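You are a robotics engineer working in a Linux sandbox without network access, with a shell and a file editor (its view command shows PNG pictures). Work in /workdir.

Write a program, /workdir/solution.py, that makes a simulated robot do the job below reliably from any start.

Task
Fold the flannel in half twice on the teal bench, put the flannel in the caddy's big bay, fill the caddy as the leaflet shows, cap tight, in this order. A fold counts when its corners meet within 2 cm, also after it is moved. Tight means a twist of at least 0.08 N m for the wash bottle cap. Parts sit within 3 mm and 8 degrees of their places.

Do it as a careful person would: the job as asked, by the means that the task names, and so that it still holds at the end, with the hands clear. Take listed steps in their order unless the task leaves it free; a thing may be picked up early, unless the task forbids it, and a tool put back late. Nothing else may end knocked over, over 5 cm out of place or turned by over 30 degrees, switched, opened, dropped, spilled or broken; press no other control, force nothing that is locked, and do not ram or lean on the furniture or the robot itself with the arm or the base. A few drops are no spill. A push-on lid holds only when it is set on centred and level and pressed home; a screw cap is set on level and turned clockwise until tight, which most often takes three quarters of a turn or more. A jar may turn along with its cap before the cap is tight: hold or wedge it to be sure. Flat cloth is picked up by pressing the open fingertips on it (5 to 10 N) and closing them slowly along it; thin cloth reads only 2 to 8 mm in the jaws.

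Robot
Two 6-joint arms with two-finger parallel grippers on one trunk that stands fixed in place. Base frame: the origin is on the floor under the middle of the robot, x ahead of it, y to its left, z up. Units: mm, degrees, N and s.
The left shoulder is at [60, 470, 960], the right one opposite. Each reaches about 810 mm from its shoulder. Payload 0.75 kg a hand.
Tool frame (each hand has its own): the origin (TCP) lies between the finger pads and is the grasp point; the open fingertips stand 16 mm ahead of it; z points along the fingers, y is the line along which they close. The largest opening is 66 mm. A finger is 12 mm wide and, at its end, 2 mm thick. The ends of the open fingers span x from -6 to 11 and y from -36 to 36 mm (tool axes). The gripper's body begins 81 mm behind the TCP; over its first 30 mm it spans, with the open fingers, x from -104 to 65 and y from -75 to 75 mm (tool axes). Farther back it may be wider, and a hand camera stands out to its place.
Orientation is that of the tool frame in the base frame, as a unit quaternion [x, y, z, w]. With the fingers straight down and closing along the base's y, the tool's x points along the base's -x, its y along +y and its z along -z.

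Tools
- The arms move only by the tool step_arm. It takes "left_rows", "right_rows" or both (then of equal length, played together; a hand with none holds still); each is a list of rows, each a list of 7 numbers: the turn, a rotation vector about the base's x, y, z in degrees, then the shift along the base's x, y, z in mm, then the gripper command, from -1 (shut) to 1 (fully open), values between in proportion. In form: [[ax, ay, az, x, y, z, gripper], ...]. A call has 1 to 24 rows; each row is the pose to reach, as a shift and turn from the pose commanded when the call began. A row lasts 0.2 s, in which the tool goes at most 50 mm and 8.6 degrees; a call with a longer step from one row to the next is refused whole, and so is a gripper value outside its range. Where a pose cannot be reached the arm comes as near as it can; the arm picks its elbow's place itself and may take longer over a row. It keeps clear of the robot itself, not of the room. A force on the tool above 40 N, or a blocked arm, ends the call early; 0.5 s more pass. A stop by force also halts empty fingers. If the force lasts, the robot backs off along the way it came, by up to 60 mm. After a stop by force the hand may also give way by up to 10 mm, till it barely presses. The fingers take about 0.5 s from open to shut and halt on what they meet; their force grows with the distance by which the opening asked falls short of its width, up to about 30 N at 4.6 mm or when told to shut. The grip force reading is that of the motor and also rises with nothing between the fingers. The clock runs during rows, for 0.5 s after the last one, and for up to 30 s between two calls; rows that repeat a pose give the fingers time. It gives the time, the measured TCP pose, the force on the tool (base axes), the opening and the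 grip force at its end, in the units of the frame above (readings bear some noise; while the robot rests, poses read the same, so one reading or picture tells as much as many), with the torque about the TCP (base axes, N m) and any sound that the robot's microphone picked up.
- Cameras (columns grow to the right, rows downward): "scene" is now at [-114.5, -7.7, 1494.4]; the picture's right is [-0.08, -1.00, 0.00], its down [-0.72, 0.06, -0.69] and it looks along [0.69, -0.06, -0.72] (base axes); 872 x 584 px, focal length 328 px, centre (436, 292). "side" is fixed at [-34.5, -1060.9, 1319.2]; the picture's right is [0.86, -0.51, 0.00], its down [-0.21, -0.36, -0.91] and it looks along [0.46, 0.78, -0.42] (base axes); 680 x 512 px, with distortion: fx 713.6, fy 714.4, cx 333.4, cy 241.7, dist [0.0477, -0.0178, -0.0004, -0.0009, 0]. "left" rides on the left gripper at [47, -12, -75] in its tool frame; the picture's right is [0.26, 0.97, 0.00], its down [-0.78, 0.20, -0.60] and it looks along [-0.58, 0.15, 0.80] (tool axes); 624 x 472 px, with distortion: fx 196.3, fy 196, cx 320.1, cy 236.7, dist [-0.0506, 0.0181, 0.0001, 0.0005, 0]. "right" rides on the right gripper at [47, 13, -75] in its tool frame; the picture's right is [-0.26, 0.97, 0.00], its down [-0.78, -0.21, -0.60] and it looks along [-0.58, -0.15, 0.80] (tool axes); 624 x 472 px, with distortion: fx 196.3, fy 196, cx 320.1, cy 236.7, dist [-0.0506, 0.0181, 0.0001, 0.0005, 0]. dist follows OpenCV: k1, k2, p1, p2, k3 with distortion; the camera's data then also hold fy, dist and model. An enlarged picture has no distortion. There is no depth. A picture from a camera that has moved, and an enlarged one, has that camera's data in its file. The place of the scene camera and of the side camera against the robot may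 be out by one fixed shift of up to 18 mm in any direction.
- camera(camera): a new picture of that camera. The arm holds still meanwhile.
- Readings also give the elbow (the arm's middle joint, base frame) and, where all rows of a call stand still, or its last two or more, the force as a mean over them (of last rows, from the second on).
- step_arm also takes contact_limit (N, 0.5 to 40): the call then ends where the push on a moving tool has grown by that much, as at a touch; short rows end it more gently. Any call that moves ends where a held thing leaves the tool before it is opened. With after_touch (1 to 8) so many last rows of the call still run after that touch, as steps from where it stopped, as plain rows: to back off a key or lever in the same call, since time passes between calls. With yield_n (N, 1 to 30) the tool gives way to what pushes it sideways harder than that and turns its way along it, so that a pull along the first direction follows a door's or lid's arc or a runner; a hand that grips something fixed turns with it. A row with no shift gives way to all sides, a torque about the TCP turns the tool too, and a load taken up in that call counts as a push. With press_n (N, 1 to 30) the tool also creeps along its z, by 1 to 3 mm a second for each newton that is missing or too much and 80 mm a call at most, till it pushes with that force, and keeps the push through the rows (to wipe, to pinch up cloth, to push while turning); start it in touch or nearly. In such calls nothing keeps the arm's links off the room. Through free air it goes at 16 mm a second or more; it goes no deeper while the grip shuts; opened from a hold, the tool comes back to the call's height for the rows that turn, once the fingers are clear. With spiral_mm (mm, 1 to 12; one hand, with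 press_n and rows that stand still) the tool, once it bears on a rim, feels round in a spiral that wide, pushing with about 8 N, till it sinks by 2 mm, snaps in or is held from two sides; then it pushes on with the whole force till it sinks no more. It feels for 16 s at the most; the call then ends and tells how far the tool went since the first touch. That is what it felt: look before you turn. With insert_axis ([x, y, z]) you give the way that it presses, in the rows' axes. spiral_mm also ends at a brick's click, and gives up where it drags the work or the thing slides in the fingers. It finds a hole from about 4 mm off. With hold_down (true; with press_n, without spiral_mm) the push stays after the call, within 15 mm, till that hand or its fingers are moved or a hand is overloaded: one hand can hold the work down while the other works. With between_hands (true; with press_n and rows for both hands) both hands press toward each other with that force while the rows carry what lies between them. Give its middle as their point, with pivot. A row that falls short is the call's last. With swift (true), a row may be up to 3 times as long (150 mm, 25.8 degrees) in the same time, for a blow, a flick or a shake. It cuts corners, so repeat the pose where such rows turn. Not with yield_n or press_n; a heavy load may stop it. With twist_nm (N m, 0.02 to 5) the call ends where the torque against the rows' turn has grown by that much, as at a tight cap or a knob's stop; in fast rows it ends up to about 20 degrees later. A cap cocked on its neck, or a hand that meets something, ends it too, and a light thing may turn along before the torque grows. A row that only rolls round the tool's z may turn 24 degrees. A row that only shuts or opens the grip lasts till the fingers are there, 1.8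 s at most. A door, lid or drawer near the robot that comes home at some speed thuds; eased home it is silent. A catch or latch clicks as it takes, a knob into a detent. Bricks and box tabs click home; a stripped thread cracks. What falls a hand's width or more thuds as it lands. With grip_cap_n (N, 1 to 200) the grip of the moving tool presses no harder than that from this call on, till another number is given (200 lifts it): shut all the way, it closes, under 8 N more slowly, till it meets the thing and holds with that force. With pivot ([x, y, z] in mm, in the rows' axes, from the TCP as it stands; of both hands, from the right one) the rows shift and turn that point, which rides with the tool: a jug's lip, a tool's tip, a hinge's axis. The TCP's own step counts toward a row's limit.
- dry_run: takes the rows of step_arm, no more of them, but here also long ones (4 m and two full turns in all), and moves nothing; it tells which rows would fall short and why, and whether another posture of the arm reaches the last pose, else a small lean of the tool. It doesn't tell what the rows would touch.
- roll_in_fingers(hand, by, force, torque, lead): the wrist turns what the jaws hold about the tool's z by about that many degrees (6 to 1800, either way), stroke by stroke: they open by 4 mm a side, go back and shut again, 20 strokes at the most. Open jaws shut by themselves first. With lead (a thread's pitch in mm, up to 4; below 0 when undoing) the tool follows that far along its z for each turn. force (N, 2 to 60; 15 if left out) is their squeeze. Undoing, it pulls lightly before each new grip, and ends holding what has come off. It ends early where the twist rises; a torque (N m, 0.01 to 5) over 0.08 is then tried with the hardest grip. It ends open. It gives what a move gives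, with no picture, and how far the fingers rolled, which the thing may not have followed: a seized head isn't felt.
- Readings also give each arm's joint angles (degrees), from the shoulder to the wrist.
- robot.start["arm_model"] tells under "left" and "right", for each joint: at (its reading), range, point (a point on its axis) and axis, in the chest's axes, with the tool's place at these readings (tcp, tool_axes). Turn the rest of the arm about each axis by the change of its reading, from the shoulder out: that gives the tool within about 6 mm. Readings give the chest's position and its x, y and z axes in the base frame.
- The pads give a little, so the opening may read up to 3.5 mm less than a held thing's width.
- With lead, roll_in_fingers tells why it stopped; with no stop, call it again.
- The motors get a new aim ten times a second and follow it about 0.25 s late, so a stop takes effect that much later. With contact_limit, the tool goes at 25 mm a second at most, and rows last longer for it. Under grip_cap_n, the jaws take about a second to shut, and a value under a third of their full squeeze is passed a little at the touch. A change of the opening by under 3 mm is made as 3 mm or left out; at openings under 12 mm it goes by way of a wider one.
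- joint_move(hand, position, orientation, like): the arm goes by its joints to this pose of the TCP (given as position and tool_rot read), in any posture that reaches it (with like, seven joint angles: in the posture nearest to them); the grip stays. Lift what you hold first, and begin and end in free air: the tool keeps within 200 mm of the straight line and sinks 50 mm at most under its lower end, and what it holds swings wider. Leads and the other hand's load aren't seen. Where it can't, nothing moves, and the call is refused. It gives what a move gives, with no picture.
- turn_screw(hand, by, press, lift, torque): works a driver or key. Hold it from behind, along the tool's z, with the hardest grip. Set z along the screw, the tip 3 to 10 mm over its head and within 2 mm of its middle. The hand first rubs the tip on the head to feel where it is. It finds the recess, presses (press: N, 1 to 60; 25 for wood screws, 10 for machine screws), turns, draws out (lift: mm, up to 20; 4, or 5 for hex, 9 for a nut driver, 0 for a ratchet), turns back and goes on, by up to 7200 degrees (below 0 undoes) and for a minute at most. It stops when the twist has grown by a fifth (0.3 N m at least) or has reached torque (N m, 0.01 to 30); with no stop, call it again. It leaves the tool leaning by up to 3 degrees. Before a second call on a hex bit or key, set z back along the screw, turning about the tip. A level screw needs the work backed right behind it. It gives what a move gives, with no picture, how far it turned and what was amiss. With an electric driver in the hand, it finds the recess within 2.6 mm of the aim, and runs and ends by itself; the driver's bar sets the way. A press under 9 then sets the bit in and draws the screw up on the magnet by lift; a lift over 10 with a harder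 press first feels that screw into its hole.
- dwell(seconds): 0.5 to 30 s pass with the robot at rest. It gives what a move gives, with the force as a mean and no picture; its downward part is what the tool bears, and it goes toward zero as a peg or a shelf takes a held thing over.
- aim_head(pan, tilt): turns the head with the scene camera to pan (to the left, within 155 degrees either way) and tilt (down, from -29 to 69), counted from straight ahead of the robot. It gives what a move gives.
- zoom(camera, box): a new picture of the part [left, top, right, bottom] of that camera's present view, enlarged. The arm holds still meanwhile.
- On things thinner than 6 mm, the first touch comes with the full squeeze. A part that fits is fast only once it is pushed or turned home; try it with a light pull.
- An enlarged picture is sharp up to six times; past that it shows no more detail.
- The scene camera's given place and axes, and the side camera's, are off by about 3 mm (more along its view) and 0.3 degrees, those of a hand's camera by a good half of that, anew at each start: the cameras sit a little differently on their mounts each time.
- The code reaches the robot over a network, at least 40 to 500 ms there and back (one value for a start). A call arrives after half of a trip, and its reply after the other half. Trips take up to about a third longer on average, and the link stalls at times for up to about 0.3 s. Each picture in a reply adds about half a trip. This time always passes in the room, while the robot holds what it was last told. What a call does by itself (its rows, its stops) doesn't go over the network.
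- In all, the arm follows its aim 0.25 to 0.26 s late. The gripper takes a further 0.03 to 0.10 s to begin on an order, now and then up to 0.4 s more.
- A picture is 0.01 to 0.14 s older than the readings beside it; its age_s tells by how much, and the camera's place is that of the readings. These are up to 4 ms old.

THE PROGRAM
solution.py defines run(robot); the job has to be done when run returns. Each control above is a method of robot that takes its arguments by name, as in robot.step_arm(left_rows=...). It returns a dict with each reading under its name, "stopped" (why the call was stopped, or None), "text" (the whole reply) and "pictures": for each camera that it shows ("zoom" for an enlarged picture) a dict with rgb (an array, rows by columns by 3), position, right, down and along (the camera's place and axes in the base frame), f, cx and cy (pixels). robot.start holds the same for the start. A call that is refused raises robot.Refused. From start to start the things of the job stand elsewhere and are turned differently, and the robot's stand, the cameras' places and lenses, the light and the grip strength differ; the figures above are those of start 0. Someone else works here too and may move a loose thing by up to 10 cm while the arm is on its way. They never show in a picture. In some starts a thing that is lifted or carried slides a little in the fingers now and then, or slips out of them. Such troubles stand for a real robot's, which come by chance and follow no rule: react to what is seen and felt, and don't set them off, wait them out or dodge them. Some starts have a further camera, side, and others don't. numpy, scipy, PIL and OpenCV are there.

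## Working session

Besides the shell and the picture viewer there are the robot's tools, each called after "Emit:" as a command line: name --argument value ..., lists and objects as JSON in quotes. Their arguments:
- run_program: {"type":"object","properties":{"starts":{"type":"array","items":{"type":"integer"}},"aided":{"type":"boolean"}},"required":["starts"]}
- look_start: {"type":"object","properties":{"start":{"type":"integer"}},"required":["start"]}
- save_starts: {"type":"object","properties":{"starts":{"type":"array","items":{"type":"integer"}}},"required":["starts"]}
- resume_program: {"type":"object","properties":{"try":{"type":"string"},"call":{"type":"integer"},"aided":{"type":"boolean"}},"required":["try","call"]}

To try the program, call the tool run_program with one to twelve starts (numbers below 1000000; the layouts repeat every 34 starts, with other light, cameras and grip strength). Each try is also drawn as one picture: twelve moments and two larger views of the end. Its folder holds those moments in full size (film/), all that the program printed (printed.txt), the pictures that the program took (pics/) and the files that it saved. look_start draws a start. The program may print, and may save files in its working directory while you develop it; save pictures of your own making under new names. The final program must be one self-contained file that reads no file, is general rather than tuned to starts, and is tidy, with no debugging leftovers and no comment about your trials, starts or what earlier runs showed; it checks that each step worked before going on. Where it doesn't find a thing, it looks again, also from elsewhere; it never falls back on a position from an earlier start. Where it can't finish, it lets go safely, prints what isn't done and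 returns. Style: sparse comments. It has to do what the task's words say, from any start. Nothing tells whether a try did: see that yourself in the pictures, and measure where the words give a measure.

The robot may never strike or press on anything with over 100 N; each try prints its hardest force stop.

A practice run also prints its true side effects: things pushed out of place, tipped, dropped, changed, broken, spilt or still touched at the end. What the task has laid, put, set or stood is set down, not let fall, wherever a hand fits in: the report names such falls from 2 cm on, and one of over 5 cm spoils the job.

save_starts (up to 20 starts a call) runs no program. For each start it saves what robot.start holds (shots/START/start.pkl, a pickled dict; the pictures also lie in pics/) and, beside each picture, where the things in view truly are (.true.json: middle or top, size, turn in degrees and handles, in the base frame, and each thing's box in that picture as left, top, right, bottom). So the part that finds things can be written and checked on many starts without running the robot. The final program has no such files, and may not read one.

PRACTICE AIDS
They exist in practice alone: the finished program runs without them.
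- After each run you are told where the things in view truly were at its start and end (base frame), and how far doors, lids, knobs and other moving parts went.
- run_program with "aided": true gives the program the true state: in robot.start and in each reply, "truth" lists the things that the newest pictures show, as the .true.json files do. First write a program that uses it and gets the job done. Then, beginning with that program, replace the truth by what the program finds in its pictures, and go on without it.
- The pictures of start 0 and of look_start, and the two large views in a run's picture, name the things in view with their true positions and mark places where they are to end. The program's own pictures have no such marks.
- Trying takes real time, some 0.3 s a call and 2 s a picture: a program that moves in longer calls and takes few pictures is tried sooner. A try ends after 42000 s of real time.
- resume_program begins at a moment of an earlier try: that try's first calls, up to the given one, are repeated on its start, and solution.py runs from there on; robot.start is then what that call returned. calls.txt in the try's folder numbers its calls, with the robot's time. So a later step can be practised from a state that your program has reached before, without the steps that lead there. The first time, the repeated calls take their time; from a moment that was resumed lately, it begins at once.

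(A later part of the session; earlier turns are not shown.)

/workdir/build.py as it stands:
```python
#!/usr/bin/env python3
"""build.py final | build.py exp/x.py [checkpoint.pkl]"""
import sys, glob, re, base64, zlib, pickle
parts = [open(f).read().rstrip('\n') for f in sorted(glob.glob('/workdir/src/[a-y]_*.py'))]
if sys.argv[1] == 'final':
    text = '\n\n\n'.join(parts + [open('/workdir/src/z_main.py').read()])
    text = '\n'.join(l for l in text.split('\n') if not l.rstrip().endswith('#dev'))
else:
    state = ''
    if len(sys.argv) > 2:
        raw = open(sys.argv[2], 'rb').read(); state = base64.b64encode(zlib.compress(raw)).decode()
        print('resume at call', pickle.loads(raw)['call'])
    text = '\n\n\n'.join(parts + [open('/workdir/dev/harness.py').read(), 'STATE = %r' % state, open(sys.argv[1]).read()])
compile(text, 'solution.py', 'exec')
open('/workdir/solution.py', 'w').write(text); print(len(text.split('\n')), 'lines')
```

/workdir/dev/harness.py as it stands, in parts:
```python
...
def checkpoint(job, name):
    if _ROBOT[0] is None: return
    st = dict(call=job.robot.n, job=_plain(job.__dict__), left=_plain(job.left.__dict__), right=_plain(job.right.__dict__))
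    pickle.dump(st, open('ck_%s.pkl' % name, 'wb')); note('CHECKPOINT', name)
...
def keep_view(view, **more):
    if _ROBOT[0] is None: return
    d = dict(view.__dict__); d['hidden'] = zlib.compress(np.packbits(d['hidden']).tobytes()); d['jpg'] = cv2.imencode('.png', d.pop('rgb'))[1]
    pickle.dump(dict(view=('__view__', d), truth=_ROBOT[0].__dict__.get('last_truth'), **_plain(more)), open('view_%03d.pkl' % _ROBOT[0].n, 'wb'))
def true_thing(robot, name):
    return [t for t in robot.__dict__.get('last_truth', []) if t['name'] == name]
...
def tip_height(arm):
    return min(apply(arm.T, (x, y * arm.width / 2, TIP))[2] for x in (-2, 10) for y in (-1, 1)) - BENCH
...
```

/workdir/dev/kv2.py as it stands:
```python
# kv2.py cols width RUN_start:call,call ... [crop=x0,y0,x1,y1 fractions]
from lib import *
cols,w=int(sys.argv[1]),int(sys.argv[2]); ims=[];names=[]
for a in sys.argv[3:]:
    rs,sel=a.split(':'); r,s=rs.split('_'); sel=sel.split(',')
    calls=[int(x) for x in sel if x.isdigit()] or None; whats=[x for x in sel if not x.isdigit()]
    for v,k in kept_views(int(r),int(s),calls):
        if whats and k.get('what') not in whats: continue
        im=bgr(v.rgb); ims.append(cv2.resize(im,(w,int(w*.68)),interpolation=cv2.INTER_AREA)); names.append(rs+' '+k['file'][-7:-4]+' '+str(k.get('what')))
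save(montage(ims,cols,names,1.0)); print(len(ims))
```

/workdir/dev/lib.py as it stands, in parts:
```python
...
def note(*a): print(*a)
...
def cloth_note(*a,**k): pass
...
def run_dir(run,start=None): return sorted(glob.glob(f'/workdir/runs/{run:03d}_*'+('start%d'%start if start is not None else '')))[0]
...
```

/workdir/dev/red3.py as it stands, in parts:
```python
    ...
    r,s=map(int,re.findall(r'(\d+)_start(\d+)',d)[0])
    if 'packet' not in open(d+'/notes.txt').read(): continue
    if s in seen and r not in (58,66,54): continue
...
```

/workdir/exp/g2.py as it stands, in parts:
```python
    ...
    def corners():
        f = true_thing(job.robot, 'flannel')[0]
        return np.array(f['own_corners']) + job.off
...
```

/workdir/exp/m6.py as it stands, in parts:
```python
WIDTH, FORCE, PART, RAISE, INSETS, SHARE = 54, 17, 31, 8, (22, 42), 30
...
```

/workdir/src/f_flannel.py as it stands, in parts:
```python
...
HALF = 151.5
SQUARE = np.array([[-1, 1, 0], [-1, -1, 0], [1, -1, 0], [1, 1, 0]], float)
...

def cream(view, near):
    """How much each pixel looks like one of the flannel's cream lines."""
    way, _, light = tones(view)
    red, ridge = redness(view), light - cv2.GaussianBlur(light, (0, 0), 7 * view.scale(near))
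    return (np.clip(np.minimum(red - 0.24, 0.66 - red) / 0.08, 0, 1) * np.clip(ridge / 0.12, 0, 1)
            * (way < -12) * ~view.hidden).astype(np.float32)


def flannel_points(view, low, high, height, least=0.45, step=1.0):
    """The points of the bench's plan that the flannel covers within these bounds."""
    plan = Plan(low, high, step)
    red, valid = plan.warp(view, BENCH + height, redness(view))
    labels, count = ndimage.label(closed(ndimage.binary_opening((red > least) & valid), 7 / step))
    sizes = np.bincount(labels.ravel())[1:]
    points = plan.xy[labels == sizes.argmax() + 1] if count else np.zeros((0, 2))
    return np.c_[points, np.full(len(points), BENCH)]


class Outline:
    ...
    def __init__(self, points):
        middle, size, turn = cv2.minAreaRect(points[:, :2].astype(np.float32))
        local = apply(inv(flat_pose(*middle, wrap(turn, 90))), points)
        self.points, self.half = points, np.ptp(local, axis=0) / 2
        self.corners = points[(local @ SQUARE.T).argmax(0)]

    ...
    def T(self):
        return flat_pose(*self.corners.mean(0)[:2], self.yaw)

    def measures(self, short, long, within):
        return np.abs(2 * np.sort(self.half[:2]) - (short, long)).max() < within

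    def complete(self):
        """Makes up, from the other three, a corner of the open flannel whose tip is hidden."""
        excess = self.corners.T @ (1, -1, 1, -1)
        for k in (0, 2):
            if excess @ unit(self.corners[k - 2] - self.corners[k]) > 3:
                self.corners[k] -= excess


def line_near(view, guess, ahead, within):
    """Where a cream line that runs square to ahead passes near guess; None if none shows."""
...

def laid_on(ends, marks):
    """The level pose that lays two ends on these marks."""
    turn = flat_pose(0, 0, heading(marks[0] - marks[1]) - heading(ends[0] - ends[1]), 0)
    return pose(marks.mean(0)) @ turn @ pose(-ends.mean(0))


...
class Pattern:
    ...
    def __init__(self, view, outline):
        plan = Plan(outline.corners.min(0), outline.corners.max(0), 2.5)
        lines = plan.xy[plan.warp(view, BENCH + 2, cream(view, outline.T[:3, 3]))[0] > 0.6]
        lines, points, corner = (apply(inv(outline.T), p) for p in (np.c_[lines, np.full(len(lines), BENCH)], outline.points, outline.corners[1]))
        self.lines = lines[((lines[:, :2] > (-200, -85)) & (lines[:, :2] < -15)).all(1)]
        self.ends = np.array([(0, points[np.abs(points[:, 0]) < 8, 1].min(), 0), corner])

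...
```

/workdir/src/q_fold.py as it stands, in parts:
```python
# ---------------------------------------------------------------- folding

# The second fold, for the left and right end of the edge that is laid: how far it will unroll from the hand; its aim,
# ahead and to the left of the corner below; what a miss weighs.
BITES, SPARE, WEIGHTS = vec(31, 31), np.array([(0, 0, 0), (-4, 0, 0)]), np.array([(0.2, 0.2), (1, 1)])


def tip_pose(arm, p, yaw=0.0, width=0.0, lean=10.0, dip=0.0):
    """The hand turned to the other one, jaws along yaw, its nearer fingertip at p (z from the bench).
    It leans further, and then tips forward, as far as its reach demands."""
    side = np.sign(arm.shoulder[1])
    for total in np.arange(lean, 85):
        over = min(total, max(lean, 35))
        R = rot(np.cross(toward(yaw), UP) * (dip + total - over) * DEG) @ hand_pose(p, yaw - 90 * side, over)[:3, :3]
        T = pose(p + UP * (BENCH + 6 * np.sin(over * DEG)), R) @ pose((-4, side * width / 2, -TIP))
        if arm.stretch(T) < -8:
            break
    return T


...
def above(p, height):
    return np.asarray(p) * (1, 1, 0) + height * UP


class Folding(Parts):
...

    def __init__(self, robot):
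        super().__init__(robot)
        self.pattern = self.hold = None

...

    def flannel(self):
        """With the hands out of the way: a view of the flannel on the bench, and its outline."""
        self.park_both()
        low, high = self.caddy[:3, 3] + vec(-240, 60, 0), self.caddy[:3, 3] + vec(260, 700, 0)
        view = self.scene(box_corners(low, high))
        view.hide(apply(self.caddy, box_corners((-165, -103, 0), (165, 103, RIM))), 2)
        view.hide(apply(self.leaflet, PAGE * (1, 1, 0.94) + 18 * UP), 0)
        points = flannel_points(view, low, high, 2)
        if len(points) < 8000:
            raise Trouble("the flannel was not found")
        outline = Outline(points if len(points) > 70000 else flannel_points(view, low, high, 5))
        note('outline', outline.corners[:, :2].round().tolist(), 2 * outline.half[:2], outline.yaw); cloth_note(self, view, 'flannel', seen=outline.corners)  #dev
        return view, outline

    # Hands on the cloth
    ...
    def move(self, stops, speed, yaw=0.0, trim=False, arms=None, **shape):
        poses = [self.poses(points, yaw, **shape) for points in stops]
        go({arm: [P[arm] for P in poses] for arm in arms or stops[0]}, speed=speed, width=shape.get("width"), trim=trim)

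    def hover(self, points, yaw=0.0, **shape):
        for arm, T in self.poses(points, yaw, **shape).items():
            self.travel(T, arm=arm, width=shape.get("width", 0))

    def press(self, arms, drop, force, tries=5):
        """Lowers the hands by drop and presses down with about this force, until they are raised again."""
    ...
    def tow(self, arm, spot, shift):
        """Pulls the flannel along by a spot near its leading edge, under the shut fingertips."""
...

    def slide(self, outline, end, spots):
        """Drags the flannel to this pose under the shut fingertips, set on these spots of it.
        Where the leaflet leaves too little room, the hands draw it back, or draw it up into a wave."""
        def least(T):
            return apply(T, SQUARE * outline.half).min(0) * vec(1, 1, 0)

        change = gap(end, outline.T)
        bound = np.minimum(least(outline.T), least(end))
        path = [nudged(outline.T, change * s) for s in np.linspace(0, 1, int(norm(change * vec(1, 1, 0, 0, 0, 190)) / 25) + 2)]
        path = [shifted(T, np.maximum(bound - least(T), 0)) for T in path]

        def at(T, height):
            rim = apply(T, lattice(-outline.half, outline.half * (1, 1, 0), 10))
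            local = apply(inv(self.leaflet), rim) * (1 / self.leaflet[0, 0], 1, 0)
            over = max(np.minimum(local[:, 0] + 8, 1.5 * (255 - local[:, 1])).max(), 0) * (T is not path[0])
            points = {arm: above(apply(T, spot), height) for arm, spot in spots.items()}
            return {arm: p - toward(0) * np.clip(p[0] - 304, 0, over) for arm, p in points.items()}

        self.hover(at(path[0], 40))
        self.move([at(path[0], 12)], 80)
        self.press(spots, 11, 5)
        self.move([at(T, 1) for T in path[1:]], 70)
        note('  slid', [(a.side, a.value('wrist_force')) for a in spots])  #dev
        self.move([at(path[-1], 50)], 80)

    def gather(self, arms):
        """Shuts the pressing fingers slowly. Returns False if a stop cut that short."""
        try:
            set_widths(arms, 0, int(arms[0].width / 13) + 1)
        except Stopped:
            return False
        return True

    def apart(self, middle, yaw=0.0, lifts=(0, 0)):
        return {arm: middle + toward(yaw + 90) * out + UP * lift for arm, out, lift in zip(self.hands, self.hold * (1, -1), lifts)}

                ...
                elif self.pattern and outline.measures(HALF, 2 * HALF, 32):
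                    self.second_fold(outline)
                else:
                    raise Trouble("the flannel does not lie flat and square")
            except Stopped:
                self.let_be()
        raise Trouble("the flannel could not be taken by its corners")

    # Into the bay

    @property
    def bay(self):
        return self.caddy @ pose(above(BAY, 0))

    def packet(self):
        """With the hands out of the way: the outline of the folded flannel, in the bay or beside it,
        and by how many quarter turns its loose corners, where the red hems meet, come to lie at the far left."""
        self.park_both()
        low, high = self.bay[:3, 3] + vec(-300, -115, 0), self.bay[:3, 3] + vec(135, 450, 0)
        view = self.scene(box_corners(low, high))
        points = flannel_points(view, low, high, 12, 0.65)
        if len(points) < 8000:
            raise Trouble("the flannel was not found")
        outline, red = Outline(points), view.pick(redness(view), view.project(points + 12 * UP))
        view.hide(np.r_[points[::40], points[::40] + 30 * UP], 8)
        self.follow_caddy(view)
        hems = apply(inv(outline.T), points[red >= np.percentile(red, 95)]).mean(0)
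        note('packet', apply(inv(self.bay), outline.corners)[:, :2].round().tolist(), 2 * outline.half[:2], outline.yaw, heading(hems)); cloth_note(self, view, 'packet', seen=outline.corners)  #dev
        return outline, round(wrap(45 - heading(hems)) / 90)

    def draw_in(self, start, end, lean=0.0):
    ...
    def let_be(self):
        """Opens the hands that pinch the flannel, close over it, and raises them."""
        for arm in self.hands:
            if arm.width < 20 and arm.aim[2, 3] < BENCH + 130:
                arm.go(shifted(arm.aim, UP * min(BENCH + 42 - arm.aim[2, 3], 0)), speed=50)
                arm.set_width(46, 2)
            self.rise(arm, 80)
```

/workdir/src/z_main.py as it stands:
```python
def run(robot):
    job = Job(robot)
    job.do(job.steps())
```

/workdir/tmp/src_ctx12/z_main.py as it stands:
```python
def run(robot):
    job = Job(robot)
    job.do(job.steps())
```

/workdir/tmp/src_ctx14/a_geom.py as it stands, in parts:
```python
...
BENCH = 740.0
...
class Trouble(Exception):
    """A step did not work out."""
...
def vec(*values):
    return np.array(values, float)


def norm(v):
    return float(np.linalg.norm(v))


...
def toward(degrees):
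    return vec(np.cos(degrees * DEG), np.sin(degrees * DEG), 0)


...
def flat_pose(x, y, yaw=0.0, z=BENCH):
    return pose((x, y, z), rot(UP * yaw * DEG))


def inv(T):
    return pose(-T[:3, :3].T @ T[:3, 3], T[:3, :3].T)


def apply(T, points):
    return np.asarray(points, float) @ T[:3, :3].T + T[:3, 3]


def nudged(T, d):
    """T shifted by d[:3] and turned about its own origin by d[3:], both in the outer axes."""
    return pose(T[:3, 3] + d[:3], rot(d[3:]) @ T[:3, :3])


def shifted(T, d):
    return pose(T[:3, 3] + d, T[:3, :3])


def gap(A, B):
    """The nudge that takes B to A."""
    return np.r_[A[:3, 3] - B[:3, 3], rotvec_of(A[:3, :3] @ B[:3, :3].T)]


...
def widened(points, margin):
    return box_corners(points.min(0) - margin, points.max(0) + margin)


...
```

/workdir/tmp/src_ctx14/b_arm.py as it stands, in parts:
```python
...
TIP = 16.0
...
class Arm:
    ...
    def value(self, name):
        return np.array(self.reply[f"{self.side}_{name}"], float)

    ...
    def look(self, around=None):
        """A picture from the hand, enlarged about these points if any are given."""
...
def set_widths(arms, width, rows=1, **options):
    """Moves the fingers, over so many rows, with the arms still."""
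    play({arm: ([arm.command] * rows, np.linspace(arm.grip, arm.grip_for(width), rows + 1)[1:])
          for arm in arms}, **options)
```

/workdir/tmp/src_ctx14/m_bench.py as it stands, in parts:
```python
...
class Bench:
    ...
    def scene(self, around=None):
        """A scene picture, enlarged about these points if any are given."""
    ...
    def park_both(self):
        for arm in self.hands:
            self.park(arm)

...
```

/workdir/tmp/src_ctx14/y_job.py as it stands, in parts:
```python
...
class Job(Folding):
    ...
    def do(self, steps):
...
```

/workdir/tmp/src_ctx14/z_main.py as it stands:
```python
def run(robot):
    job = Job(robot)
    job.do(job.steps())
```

View /workdir/tmp/a.png

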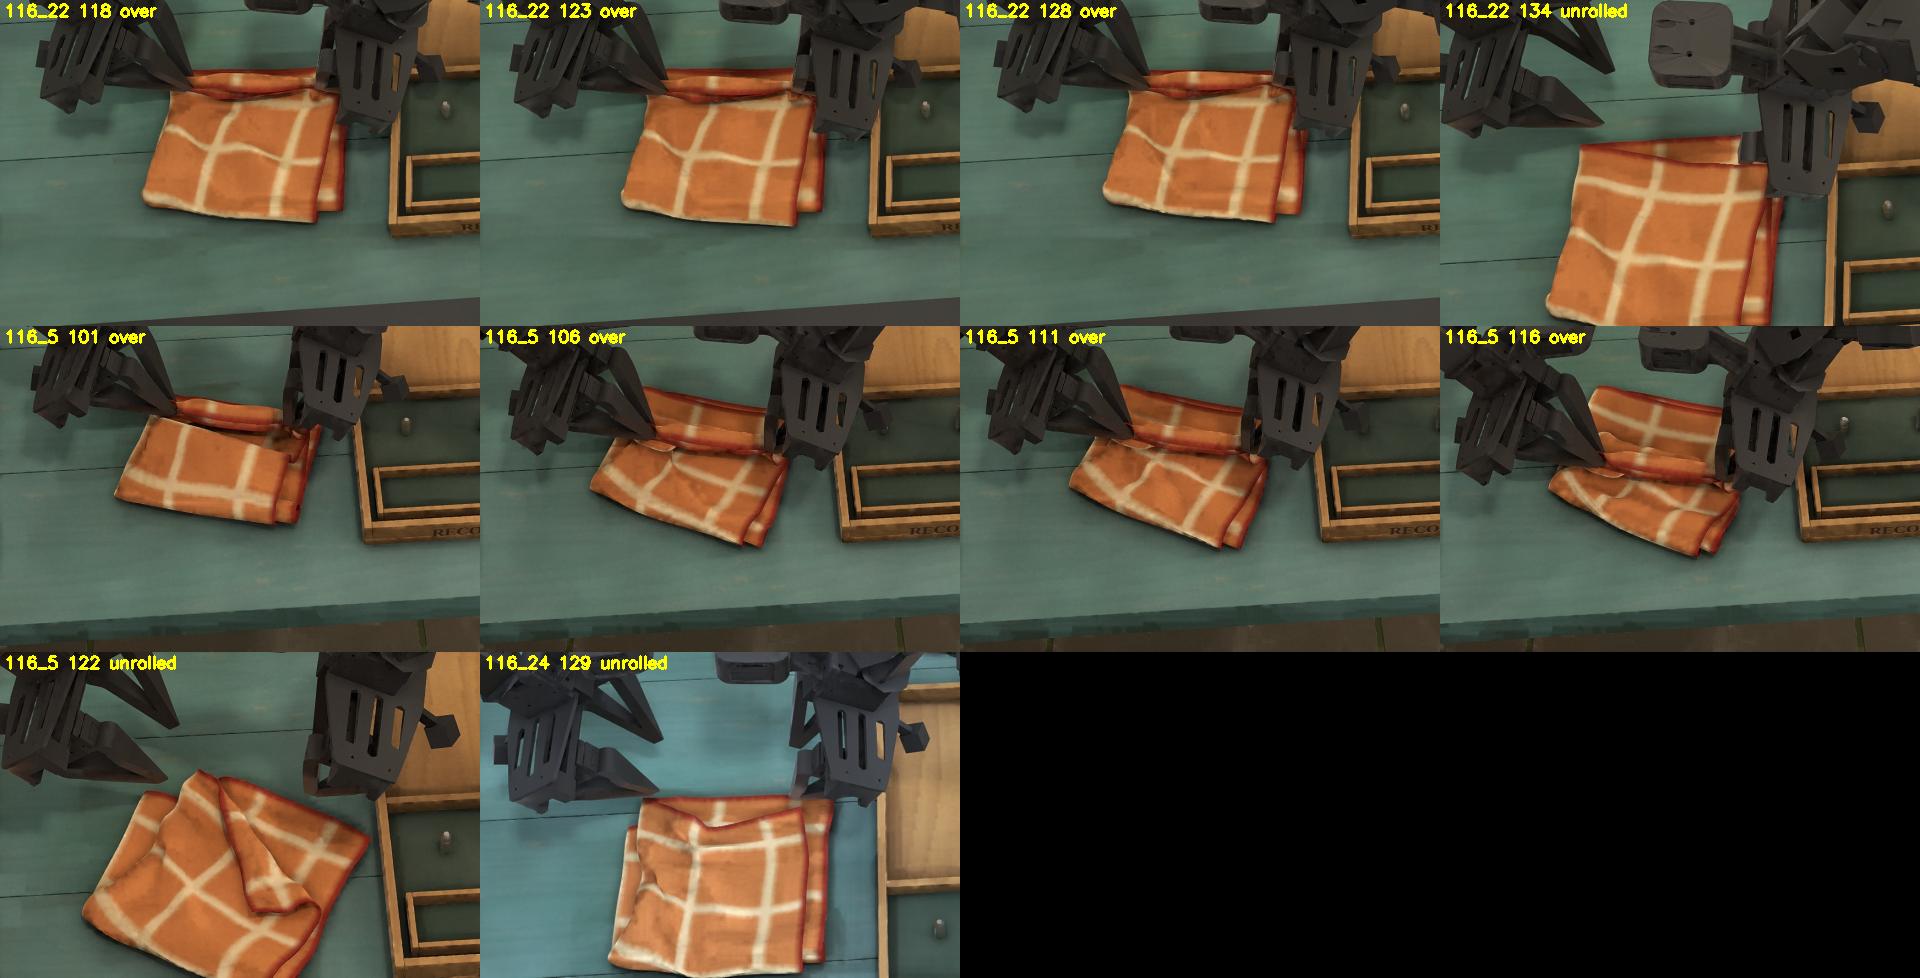

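```bash
cd /workdir && cp -r src tmp/src_ctx16a && cat > exp/m7_base.py <<'EOF'
def layers(job, what, around):
    keep_view(job.scene(widened(around, 60)), what=what)
    A, D, C, B = np.array(true_thing(job.robot, 'flannel')[0]['own_corners'])
    r = lambda v: np.round(v).astype(int).tolist()
    print(what, 'A', r(A - B), 'D', r(D - B), 'C', r(C - B), 'top', true_thing(job.robot, 'flannel')[0]['top_z'] - BENCH, 'w', job.left.width, job.right.width, 'h %.1f %.1f' % (tip_height(job.left), tip_height(job.right)))

def experiment(job):
    view, outline = job.flannel()
    L, R = job.hands
    yaw, c = outline.yaw, outline.corners
    ahead = toward(yaw)
    local = apply(inv(outline.T), outline.points)
    across = local[np.abs(local[:, 0]) < 22, 1]
    mids = {L: apply(outline.T, (0, across.max() - INSETS[0], 3)), R: apply(outline.T, (0, across.min() + INSETS[1], 3))}
    width = WIDTH
    at = lambda h, w=width: {arm: above(m - ahead * w / 2, h) for arm, m in mids.items()}
    job.hover(at(35), yaw, width=width)
    job.move([at(20)], 40, yaw, True, width=width)
    for a in job.hands:
        m = line_near(a.look(widened(mids[a][None], 40)), mids[a], ahead, 18)
        print('line %.1f' % ((m - mids[a]) @ ahead), end=' ')
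        mids[a] = m
    job.move([at(10)], 40, yaw, True, width=width)
    job.press(job.hands, 9, FORCE)
    print('tips', [(apply(a.T, (4, 0, TIP)) - mids[a]).round(1).tolist() for a in mids])
    set_widths(job.hands, PART, 5)
    layers(job, 'gathered', c)
    for a in job.hands: a.push = 0.0
    job.move([at(RAISE, PART)], 30, yaw, width=PART)
    layers(job, 'raised', c)
    set_widths(job.hands, 0, 4)
    layers(job, 'pinched', c)
    job.move([{a: above(m, h) for a, m in mids.items()} for h in (60, 160)], 80, yaw)
    layers(job, 'lifted', c)
    job.hold = np.full(2, norm(mids[L] - mids[R]) / 2)
    crease = vec(max(job.caddy[0, 3] - 162, 305), job.caddy[1, 3] + 135 + HALF / 2, 0)
    job.move([job.apart(crease + (160, 0, 155))], 80, dip=15)
    job.move([job.apart(crease + (x, 0, height)) for x, height in ((145, 138), (95, 108), (45, 62))], 80, dip=15)
    job.move([job.apart(crease + (0, 0, 12))], 70, dip=8)
    set_widths(job.hands, 20, 2)
    job.move([job.apart(crease + (-10, 0, 25)), job.apart(crease + (0, 0, 70))], 60, width=20)
    job.park_both()
    layers(job, 'laid', c)
    checkpoint(job, 'fold2')
EOF
(echo "WIDTH, FORCE, PART, RAISE, INSETS = 57, 17, 27, 5, (24, 26)"; cat exp/m7_base.py) > exp/m7.py && ./build.py exp/m7.py runs/116_start22/ck_turned.pkl
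```

```text
resume at call 91
2423 lines
```

Emit:
resume_program --try "116_start22" --call 91 --aided true

```text
start 22: the program ran to its end; ended at 218 s after 15 calls; force stops 0; side effects: polishing cloth is still touched; picture: runs/117_start22/film.png
truly, at the start (base frame, mm): flannel middle [457.0, 353.0, 741.0], its own corners [[275.0, 479.0, 741.0], [329.0, 183.0, 741.0], [629.0, 231.0, 741.0], [575.0, 528.0, 743.0]], 100% lying open; teal bench top [570.0, 130.0, 740.0], turned -90.0 degrees; caddy's big bay top [501.0, -20.0, 748.0], turned -90.0 degrees; velvet record brush middle [435.0, -164.0, 758.0], turned -8.0 degrees; record wash bottle middle [445.0, -243.0, 780.0], turned -81.0 degrees; record weight middle [620.0, -204.0, 758.0], turned 111.0 degrees; spindle adapter middle [417.0, -315.0, 749.0], turned 29.0 degrees; spindle adapter middle [609.0, -391.0, 749.0], turned 157.0 degrees; stylus brush middle [498.0, -343.0, 760.0], turned 39.0 degrees; wash bottle cap middle [339.0, -261.0, 749.0], turned 100.0 degrees; record care caddy middle [435.0, -20.0, 761.0], turned -90.0 degrees; brush stand middle [545.0, -185.0, 749.0], turned 180.0 degrees
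truly, at the end (base frame, mm): flannel middle [452.0, 199.0, 742.0], its own corners [[610.0, 135.0, 741.0], [311.0, 122.0, 741.0], [307.0, 119.0, 743.0], [605.0, 133.0, 744.0]], 53% lying open; teal bench top [570.0, 130.0, 740.0], turned -90.0 degrees; caddy's big bay top [501.0, -20.0, 748.0], turned -90.0 degrees; velvet record brush middle [435.0, -164.0, 758.0], turned -8.0 degrees; record wash bottle middle [445.0, -243.0, 780.0], turned -81.0 degrees; record weight middle [620.0, -204.0, 758.0], turned 111.0 degrees; spindle adapter middle [417.0, -315.0, 749.0], turned 29.0 degrees; spindle adapter middle [609.0, -391.0, 749.0], turned 157.0 degrees; stylus brush middle [498.0, -343.0, 760.0], turned 39.0 degrees; wash bottle cap middle [339.0, -261.0, 749.0], turned 100.0 degrees; record care caddy middle [435.0, -20.0, 761.0], turned -90.0 degrees; leaflet middle [773.0, 115.0, 873.0], turned -85.0 degrees; brush stand middle [545.0, -185.0, 749.0], turned 180.0 degrees
line -2.5 line 1.0 ^^^^^^^
  File "solution.py", line 552, in play
    raise Stopped(stop)
<run_path>.Stopped: right hand out of reach, approached as far as the arm can
```

```bash
cd /workdir/dev && cat > /tmp/e.py <<'EOF'
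p='/workdir/src/q_fold.py'; s=open(p).read()
s=s.replace(s[:s.index('def tip_pose')],'''# ---------------------------------------------------------------- folding

# The jaws' opening when they are set on the cloth, and when they have pushed up a ridge.
SPREAD, GATHERED = 57, 27


''')
a=s.index('    def __init__(self, robot):'); b=s.index('    def flannel(self):')
s=s[:a]+s[b:]
a=s.index('    def slide(self, outline'); b=s.index('    def gather(self')
s=s[:a]+'''    def slide(self, outline, end, spots):
        """Drags the flannel to this pose under the shut fingertips, set on these spots of it, without swinging it out."""
        def least(T):
            return apply(T, SQUARE * outline.half).min(0) * vec(1, 1, 0)

        def at(T, height):
            return {arm: above(apply(T, spot), height) for arm, spot in spots.items()}

        change = gap(end, outline.T)
        bound = np.minimum(least(outline.T), least(end))
        path = [nudged(outline.T, change * s) for s in np.linspace(0, 1, int(norm(change * vec(1, 1, 0, 0, 0, 190)) / 25) + 2)]
        path = [shifted(T, np.maximum(bound - least(T), 0)) for T in path]
        self.hover(at(path[0], 40))
        self.move([at(path[0], 12)], 80)
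        self.press(spots, 11, 5)
        self.move([at(T, 1) for T in path[1:]], 70)
        note('  slid', [(a.side, a.value('wrist_force')) for a in spots])  #dev
        self.move([at(path[-1], 50)], 80)

'''+s[b:]
a=s.index('    def apart(self'); b=s.index('    # Into the bay')
s=s[:a]+'''    # The folds

    def pinch_middle(self, outline, layers):
        """Pinches up a ridge across the flannel's middle, with all its layers. Returns the two points that are held,
        or None if the flannel is no longer where the outline has it."""
        yaw, ahead, missing = outline.yaw, toward(outline.yaw), self.hands
        local = apply(inv(outline.T), outline.points)
        across = local[np.abs(local[:, 0]) < 22, 1]
        points = dict(zip(self.hands, apply(outline.T, [(0, y, 1.5 * layers) for y in (across.max() - 24, across.min() + 24)])))

        def lower(height, width, speed, trim=False):
            stop = {arm: above(p - ahead * width / 2, height) for arm, p in points.items()}
            self.move([stop], speed, yaw, trim, missing, width=width)

        def holds(arm):
            view = arm.look(widened(points[arm][None], 60))
            lines = [line_near(view, points[arm] + way * 42 * ahead, ahead, 12) for way in (-1, 1)]
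            keep_view(view, what='ridge', seen=[p for p in lines if p is not None]); note('  ridge', arm.side, arm.width, [p if p is None else round(float((p - points[arm]) @ ahead), 1) for p in lines])  #dev
            return 1.1 < arm.width < 7

        self.hover({arm: above(p - ahead * SPREAD / 2, 35) for arm, p in points.items()}, yaw, width=SPREAD)
        for attempt in range(4):
            lower(20, SPREAD, 50, True)
            for arm in missing:
                view = arm.look(widened(points[arm][None], 40))
                seen = line_near(view, points[arm], ahead, 18)
                note('  line', arm.side, seen if seen is None else (seen - points[arm]) @ ahead); keep_view(view, what='line', seen=seen)  #dev
                if seen is None and not attempt:
                    return None
                points[arm] = points[arm] if seen is None else seen
            lower(10, SPREAD, 40, True)
            self.press(missing, 9, 8 * layers + attempt)
            note('  tips', [(a.side, apply(a.T, (4, 0, TIP)) - points[a]) for a in missing])  #dev
            with suppress(Stopped):
                set_widths(missing, GATHERED, 5)
                cloth_note(self, self.scene(widened(outline.corners, 40)), 'gathered')  #dev
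                for arm in missing:
                    arm.push = 0.0
                lower(5, GATHERED, 30)
                note('  raised', [round(float(tip_height(a)), 1) for a in missing])  #dev
                set_widths(missing, 0, 4)
                cloth_note(self, self.scene(widened(outline.corners, 40)), 'pinched')  #dev
                missing = [arm for arm in missing if not holds(arm)]
            if not missing:
                return points
        raise Trouble("the flannel could not be pinched up")

    def fold(self, outline, layers):
        """Lifts the flannel by its middle line till both halves hang, and lays it down away from the robot."""
        points = self.pinch_middle(outline, layers)
        if not points:
            return
        apart = norm(points[self.left] - points[self.right])
        x, y = self.place[0], self.place[1] + 32
        x = min(x + 76, self.right.shoulder[0] + np.sqrt(700 ** 2 - (y - self.right.shoulder[1]) ** 2))

        def at(back, height):
            return {self.left: vec(x - back, y + apart, height), self.right: vec(x - back, y, height)}

        self.move([{arm: above(p, height) for arm, p in points.items()} for height in (60, 160)], 80, outline.yaw)
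        cloth_note(self, self.scene(widened(outline.corners, 40)), 'lifted')  #dev
        self.move([at(160, 155)], 80)
        self.move([at(145, 138), at(95, 108), at(45, 66), at(0, 22)], 80)
        set_widths(self.hands, 20, 2)
        self.move([at(-10, 35), at(0, 70)], 60, width=20)
        checkpoint(self, 'fold%d' % layers)  #dev

    @property
    def place(self):
        """Where the middle of the flannel's right edge is to lie for a fold: beside the caddy, as near as the bench allows."""
        return vec(max(self.caddy[0, 3] - 55, 380), self.caddy[1, 3] + 125, 0)

    def right_reach(self, p):
        return norm((p - self.right.shoulder)[:2])

    def next_move(self, outline, layers):
        """Folds the flannel if it lies right for that, or else draws it there. Halved, it has to lie lengthwise."""
        half, crosswise = HALF / layers, layers > 1 and outline.half[0] < outline.half[1]
        end = flat_pose(self.place[0], self.place[1] + half, -92 * crosswise)
        back = np.clip(305 - min(end[0, 3], outline.T[0, 3] + 99 * crosswise), -110, 0)
        spots = [(back, 120, 0), (back, -125, 0)] if layers == 1 else [(115, 20, 0), (back, -55, 0)]
        spots = dict(zip(self.hands, apply(flat_pose(0, 0, 90 * crosswise, 0), spots)))
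        room = outline.corners[1:3, 1].min() - self.place[1] + 5
        pinch = apply(outline.T, (0, -half, 0))
        if self.right_reach(apply(outline.T, spots[self.right])) > 705 and room > 15:
            self.tow(self.left, apply(outline.T, (np.clip(6 * outline.yaw, -50, 90), 22 - outline.half[1], 0)), toward(-90) * room)
        elif crosswise or abs(outline.yaw) > 10 or pinch[0] < 345 or self.right_reach(pinch) > max(self.right_reach(self.place) + 12, 640):
            self.slide(outline, end, spots)
        else:
            checkpoint(self, 'placed%d' % layers)  #dev
            self.fold(outline, layers)

    def fold_twice(self):
        """Looks at the flannel before each move, and goes by the size that it has."""
        for _ in range(14):
            outline = self.flannel()
            try:
                if outline.measures(HALF, HALF, 28):
                    return
                if outline.measures(2 * HALF, 2 * HALF + 8, 30):
                    outline.complete()
                    self.next_move(outline, 1)
                elif outline.measures(HALF, 2 * HALF, 32):
                    self.next_move(outline, 2)
                else:
                    raise Trouble("the flannel does not lie flat and square")
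            except Stopped:
                self.let_be()
        raise Trouble("the flannel could not be folded")

'''+s[b:]
s=s.replace('        return view, outline\n','        return outline\n').replace('"""With the hands out of the way: a view of the flannel on the bench, and its outline."""','"""With the hands out of the way: the outline of the flannel on the bench."""')
open(p,'w').write(s)
p='/workdir/src/f_flannel.py'; s=open(p).read()
s=s[:s.index('\n\ndef laid_on')]
a=s.index('def cream('); b=s.index('def flannel_points')
s=s[:a]+s[b:]
open(p,'w').write(s)
EOF
python3 - < /tmp/e.py; cd ..; cat > exp/f9.py <<'EOF'
def experiment(job):
    steps = job.steps()
    job.do(steps[job.caddy is not None:2])
EOF
cat > dev/fs.py <<'EOF'
"""fs.py RUN_start ...: compact fold summary"""
from lib import *
import re,ast
for spec in sys.argv[1:]:
    r,s=spec.split('_'); d=run_dir(int(r),int(s)); out=['== '+spec]
    for l in open(d+'/notes.txt'):
        l=l.strip(); n=re.match(r'\[(\d+) \S+\] *(.*)',l)
        if not n: continue
        c,t=n.groups()
        m=re.match(r'TRUE (\w+) (\[\[.*\]\]) top (\S+)',t)
        if m:
            A,D,C,B=P=np.array(ast.literal_eval(m[2])); f=lambda v:'(%d,%d,%d)'%tuple(v)
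            if m[1] in('gathered','pinched'): out.append('%s %.0f/%.0f'%(m[1][0],*((norm(A-D),norm(B-C)) if norm(A-B)<100 else (norm(A-B),norm(D-C)))))
            elif norm(A-B)<100 and norm(A-D)<120 or m[1]=='lifted' and norm(A-B)<100 and norm(A-D)<200: out.append('\n  %s %s B%s C%s D%s top%.0f max%.0f'%(c,m[1],f(B-A),f(C-A),f(D-A),float(m[3]),np.linalg.norm(P[:,None]-P[None],axis=2).max()))
            elif norm(A-B)<100: out.append('\n  %s %s B-A%s C-D%s top%.0f'%(c,m[1],f(B-A),f(C-D),float(m[3])))
        elif t.startswith(('line','ridge','raised')): out.append(t.replace('left','L').replace('right','R').replace('line ','').replace('ridge ','w').replace('raised ','h'))
        elif t.startswith(('towed','slid')): out.append(t[:4])
        elif t.startswith(('STOPPED','TROUBLE')): out.append('!'+t[:70])
    print(' '.join(out))
EOF
./build.py exp/f9.py
```

```text
2200 lines
```

Emit:
run_program --starts '[22,24,5]' --aided true

```text
start 22: the program ran to its end; ended at 290 s after 148 calls; force stops 0; side effects: none; picture: runs/118_start22/film.png
truly, at the start (base frame, mm): flannel middle [457.0, 353.0, 741.0], its own corners [[275.0, 479.0, 741.0], [329.0, 183.0, 741.0], [629.0, 231.0, 741.0], [575.0, 528.0, 743.0]], 100% lying open; teal bench top [570.0, 130.0, 740.0], turned -90.0 degrees; caddy's big bay top [501.0, -20.0, 748.0], turned -90.0 degrees; velvet record brush middle [435.0, -164.0, 758.0], turned -8.0 degrees; record wash bottle middle [445.0, -243.0, 780.0], turned -81.0 degrees; record weight middle [620.0, -204.0, 758.0], turned 111.0 degrees; spindle adapter middle [417.0, -315.0, 749.0], turned 29.0 degrees; spindle adapter middle [609.0, -391.0, 749.0], turned 157.0 degrees; stylus brush middle [498.0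, -343.0, 760.0], turned 39.0 degrees; wash bottle cap middle [339.0, -261.0, 749.0], turned 100.0 degrees; record care caddy middle [435.0, -20.0, 761.0], turned -90.0 degrees; brush stand middle [545.0, -185.0, 749.0], turned 180.0 degrees
truly, at the end (base frame, mm): flannel middle [372.0, 178.0, 746.0], its own corners [[318.0, 253.0, 741.0], [301.0, 254.0, 741.0], [325.0, 276.0, 741.0], [308.0, 186.0, 741.0]], 28% lying open; teal bench top [570.0, 130.0, 740.0], turned -90.0 degrees; caddy's big bay top [501.0, -20.0, 748.0], turned -90.0 degrees; velvet record brush middle [435.0, -164.0, 758.0], turned -8.0 degrees; record wash bottle middle [445.0, -243.0, 780.0], turned -81.0 degrees; record weight middle [620.0, -204.0, 758.0], turned 111.0 degrees; spindle adapter middle [417.0, -315.0, 749.0], turned 29.0 degrees; spindle adapter middle [609.0, -391.0, 749.0], turned 157.0 degrees; stylus brush middle [498.0, -343.0, 760.0], turned 39.0 degrees; wash bottle cap middle [339.0, -261.0, 749.0], turned 100.0 degrees; brush stand middle [545.0, -185.0, 749.0], turned 180.0 degrees
Not done: fold the flannel twice (the flannel does not lie flat and square)

start 24: the program ran to its end; ended at 214 s after 115 calls; force stops 0; side effects: none; picture: runs/118_start24/film.png
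truly, at the start (base frame, mm): flannel middle [406.0, 283.0, 741.0], its own corners [[210.0, 385.0, 741.0], [301.0, 98.0, 741.0], [592.0, 184.0, 741.0], [501.0, 472.0, 743.0]], 100% lying open; teal bench top [520.0, 80.0, 740.0], turned -90.0 degrees; caddy's big bay top [451.0, -70.0, 748.0], turned -90.0 degrees; velvet record brush middle [486.0, -302.0, 758.0], turned -178.0 degrees; record wash bottle middle [569.0, -226.0, 780.0], turned 74.0 degrees; record weight middle [655.0, -370.0, 758.0], turned -44.0 degrees; spindle adapter middle [381.0, -317.0, 749.0], turned 168.0 degrees; spindle adapter middle [318.0, -422.0, 749.0], turned -52.0 degrees; stylus brush middle [253.0, -250.0, 760.0], turned -116.0 degrees; wash bottle cap middle [305.0, -262.0, 749.0], turned 152.0 degrees; record care caddy middle [385.0, -70.0, 761.0], turned -90.0 degrees; leaflet middle [716.0, 76.0, 873.0], turned -98.0 degrees; brush stand middle [495.0, -235.0, 749.0], turned 180.0 degrees
truly, at the end (base frame, mm): flannel middle [394.0, 126.0, 746.0], its own corners [[339.0, 226.0, 741.0], [323.0, 207.0, 741.0], [302.0, 157.0, 741.0], [347.0, 136.0, 741.0]], 30% lying open; teal bench top [520.0, 80.0, 740.0], turned -90.0 degrees; caddy's big bay top [451.0, -70.0, 748.0], turned -90.0 degrees; velvet record brush middle [486.0, -302.0, 758.0], turned -178.0 degrees; record wash bottle middle [569.0, -226.0, 780.0], turned 74.0 degrees; record weight middle [655.0, -370.0, 758.0], turned -44.0 degrees; spindle adapter middle [381.0, -317.0, 749.0], turned 168.0 degrees; spindle adapter middle [318.0, -422.0, 749.0], turned -52.0 degrees; stylus brush middle [253.0, -250.0, 760.0], turned -116.0 degrees; wash bottle cap middle [305.0, -262.0, 749.0], turned 152.0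 degrees; brush stand middle [495.0, -235.0, 749.0], turned 180.0 degrees
Not done: fold the flannel twice (the flannel does not lie flat and square)

start 5: the program ran to its end; ended at 222 s after 113 calls; force stops 0; side effects: none; picture: runs/118_start5/film.png
truly, at the start (base frame, mm): flannel middle [511.0, 173.0, 741.0], its own corners [[325.0, 294.0, 741.0], [388.0, -1.0, 741.0], [686.0, 56.0, 741.0], [624.0, 352.0, 743.0]], 100% lying open; teal bench top [670.0, -20.0, 740.0], turned -90.0 degrees; caddy's big bay top [601.0, -170.0, 748.0], turned -90.0 degrees; velvet record brush middle [376.0, -417.0, 758.0], turned 109.0 degrees; record wash bottle middle [774.0, -379.0, 780.0], turned -127.0 degrees; record weight middle [617.0, -405.0, 758.0], turned -59.0 degrees; spindle adapter middle [705.0, -390.0, 749.0], turned -115.0 degrees; spindle adapter middle [484.0, -492.0, 749.0], turned -58.0 degrees; stylus brush middle [503.0, -429.0, 760.0], turned -48.0 degrees; wash bottle cap middle [541.0, -359.0, 749.0], turned -131.0 degrees; record care caddy middle [535.0, -170.0, 761.0], turned -90.0 degrees
truly, at the end (base frame, mm): flannel middle [502.0, 18.0, 749.0], its own corners [[448.0, 107.0, 741.0], [428.0, 90.0, 741.0], [399.0, 53.0, 741.0], [450.0, 28.0, 741.0]], 28% lying open; teal bench top [670.0, -20.0, 740.0], turned -90.0 degrees; caddy's big bay top [601.0, -170.0, 748.0], turned -90.0 degrees; velvet record brush middle [376.0, -417.0, 758.0], turned 109.0 degrees; record wash bottle middle [774.0, -379.0, 780.0], turned -127.0 degrees; record weight middle [617.0, -405.0, 758.0], turned -59.0 degrees; spindle adapter middle [705.0, -390.0, 749.0], turned -115.0 degrees; spindle adapter middle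 [484.0, -492.0, 749.0], turned -58.0 degrees; stylus brush middle [503.0, -429.0, 760.0], turned -48.0 degrees; wash bottle cap middle [541.0, -359.0, 749.0], turned -131.0 degrees; brush stand middle [645.0, -335.0, 749.0], turned -180.0 degrees; record care caddy middle [535.0, -170.0, 761.0], turned -90.0 degrees
Not done: fold the flannel twice (the flannel does not lie flat and square)
```

```bash
cd /workdir/dev && python3 fs.py 118_22 118_24 118_5 | cut -c1-260; python3 kv2.py 6 320 118_5:flannel,pinched,lifted 118_24:flannel,pinched,lifted
```

```text
== 118_22 towe towe slid L 2.75 R 0.00 g 257/270 h[4.2, 3.6] p 231/269 wL 2.90 [-32.5, 31.8] wR 2.20 [-33.0, 51.8] 
  79 lifted B-A(10,-4,8) C-D(5,13,-36) top173 
  88 flannel B-A(26,9,0) C-D(-26,13,0) top25 towe 
  96 flannel B-A(25,11,0) C-D(-25,13,0) top25 slid 
  109 flannel B-A(16,-21,0) C-D(10,19,0) top24 L -3.00 R 2.50 !STOPPED stopped in row 5 (left hand): the held thing left the tool; th L None R 2.25 g 262/264 h[3.6, 2.0] p 252/255 wL 2.90 [-33.0, None] wR 2.90 [-41.8, 31.3] 
  135 lifted B(10,-40,-27) C(-20,8,23) D(-18,1,15) top181 max76 
  146 flannel B(-10,-67,0) C(7,23,0) D(-17,1,0) top26 max92 !TROUBLE Traceback (most recent call last): 
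  147 flannel B(-10,-67,0) C(7,23,0) D(-17,1,0) top26 max92 !TROUBLE Traceback (most recent call last): 
  148 flannel B(-10,-67,0) C(7,23,0) D(-17,1,0) top26 max92 !TROUBLE Traceback (most recent call last):
== 118_24 slid L 2.25 R 0.00 g 268/273 h[4.0, 6.0] p 265/268 wL 2.50 [-47.5, 38.0] wR 2.20 [-41.3, 45.5] 
  64 lifted B-A(27,18,33) C-D(20,10,-12) top179 
  73 flannel B-A(40,9,0) C-D(5,8,-1) top18 slid 
  86 flannel B-A(8,-34,0) C-D(9,-5,-1) top16 L 2.00 R 0.00 g 266/267 h[5.0, 4.1] p 271/276 wL 1.90 [-43.5, 46.8] wR 2.50 [-40.0, 45.0] 
  104 lifted B(43,-61,-25) C(2,-54,-24) D(-11,-10,5) top177 max80 
  113 flannel B(8,-90,0) C(-37,-69,0) D(-16,-19,0) top33 max90 !TROUBLE Traceback (most recent call last): 
  114 flannel B(8,-90,0) C(-37,-69,0) D(-16,-19,0) top33 max90 !TROUBLE Traceback (most recent call last): 
  115 flannel B(8,-90,0) C(-37,-69,0) D(-16,-19,0) top33 max90 !TROUBLE Traceback (most recent call last):
== 118_5 slid L 3.00 R 1.00 g 266/273 h[5.8, 7.1] p 231/273 wL 3.10 [-31.3, 32.2] wR 2.20 [-43.5, 44.5] 
  62 lifted B-A(2,-15,-8) C-D(6,-7,-6) top178 
  71 flannel B-A(2,-8,-2) C-D(1,-7,-1) top27 slid 
  85 flannel B-A(-8,-4,-2) C-D(-8,-4,-1) top27 L 4.75 R -3.50 g 283/286 h[6.9, 3.8] p 263/288 wL 2.20 [-39.5, None] wR 2.80 [-34.8, 45.8] 
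  102 lifted B(24,-64,-25) C(-40,-52,-25) D(-29,-21,3) top178 max74 
  111 flannel B(2,-79,0) C(-49,-54,0) D(-20,-17,0) top38 max79 !TROUBLE Traceback (most recent call last): 
  112 flannel B(2,-79,0) C(-49,-54,0) D(-20,-17,0) top38 max79 !TROUBLE Traceback (most recent call last): 
  113 flannel B(2,-79,0) C(-49,-54,0) D(-20,-17,0) top38 max79 !TROUBLE Traceback (most recent call last):
22
```

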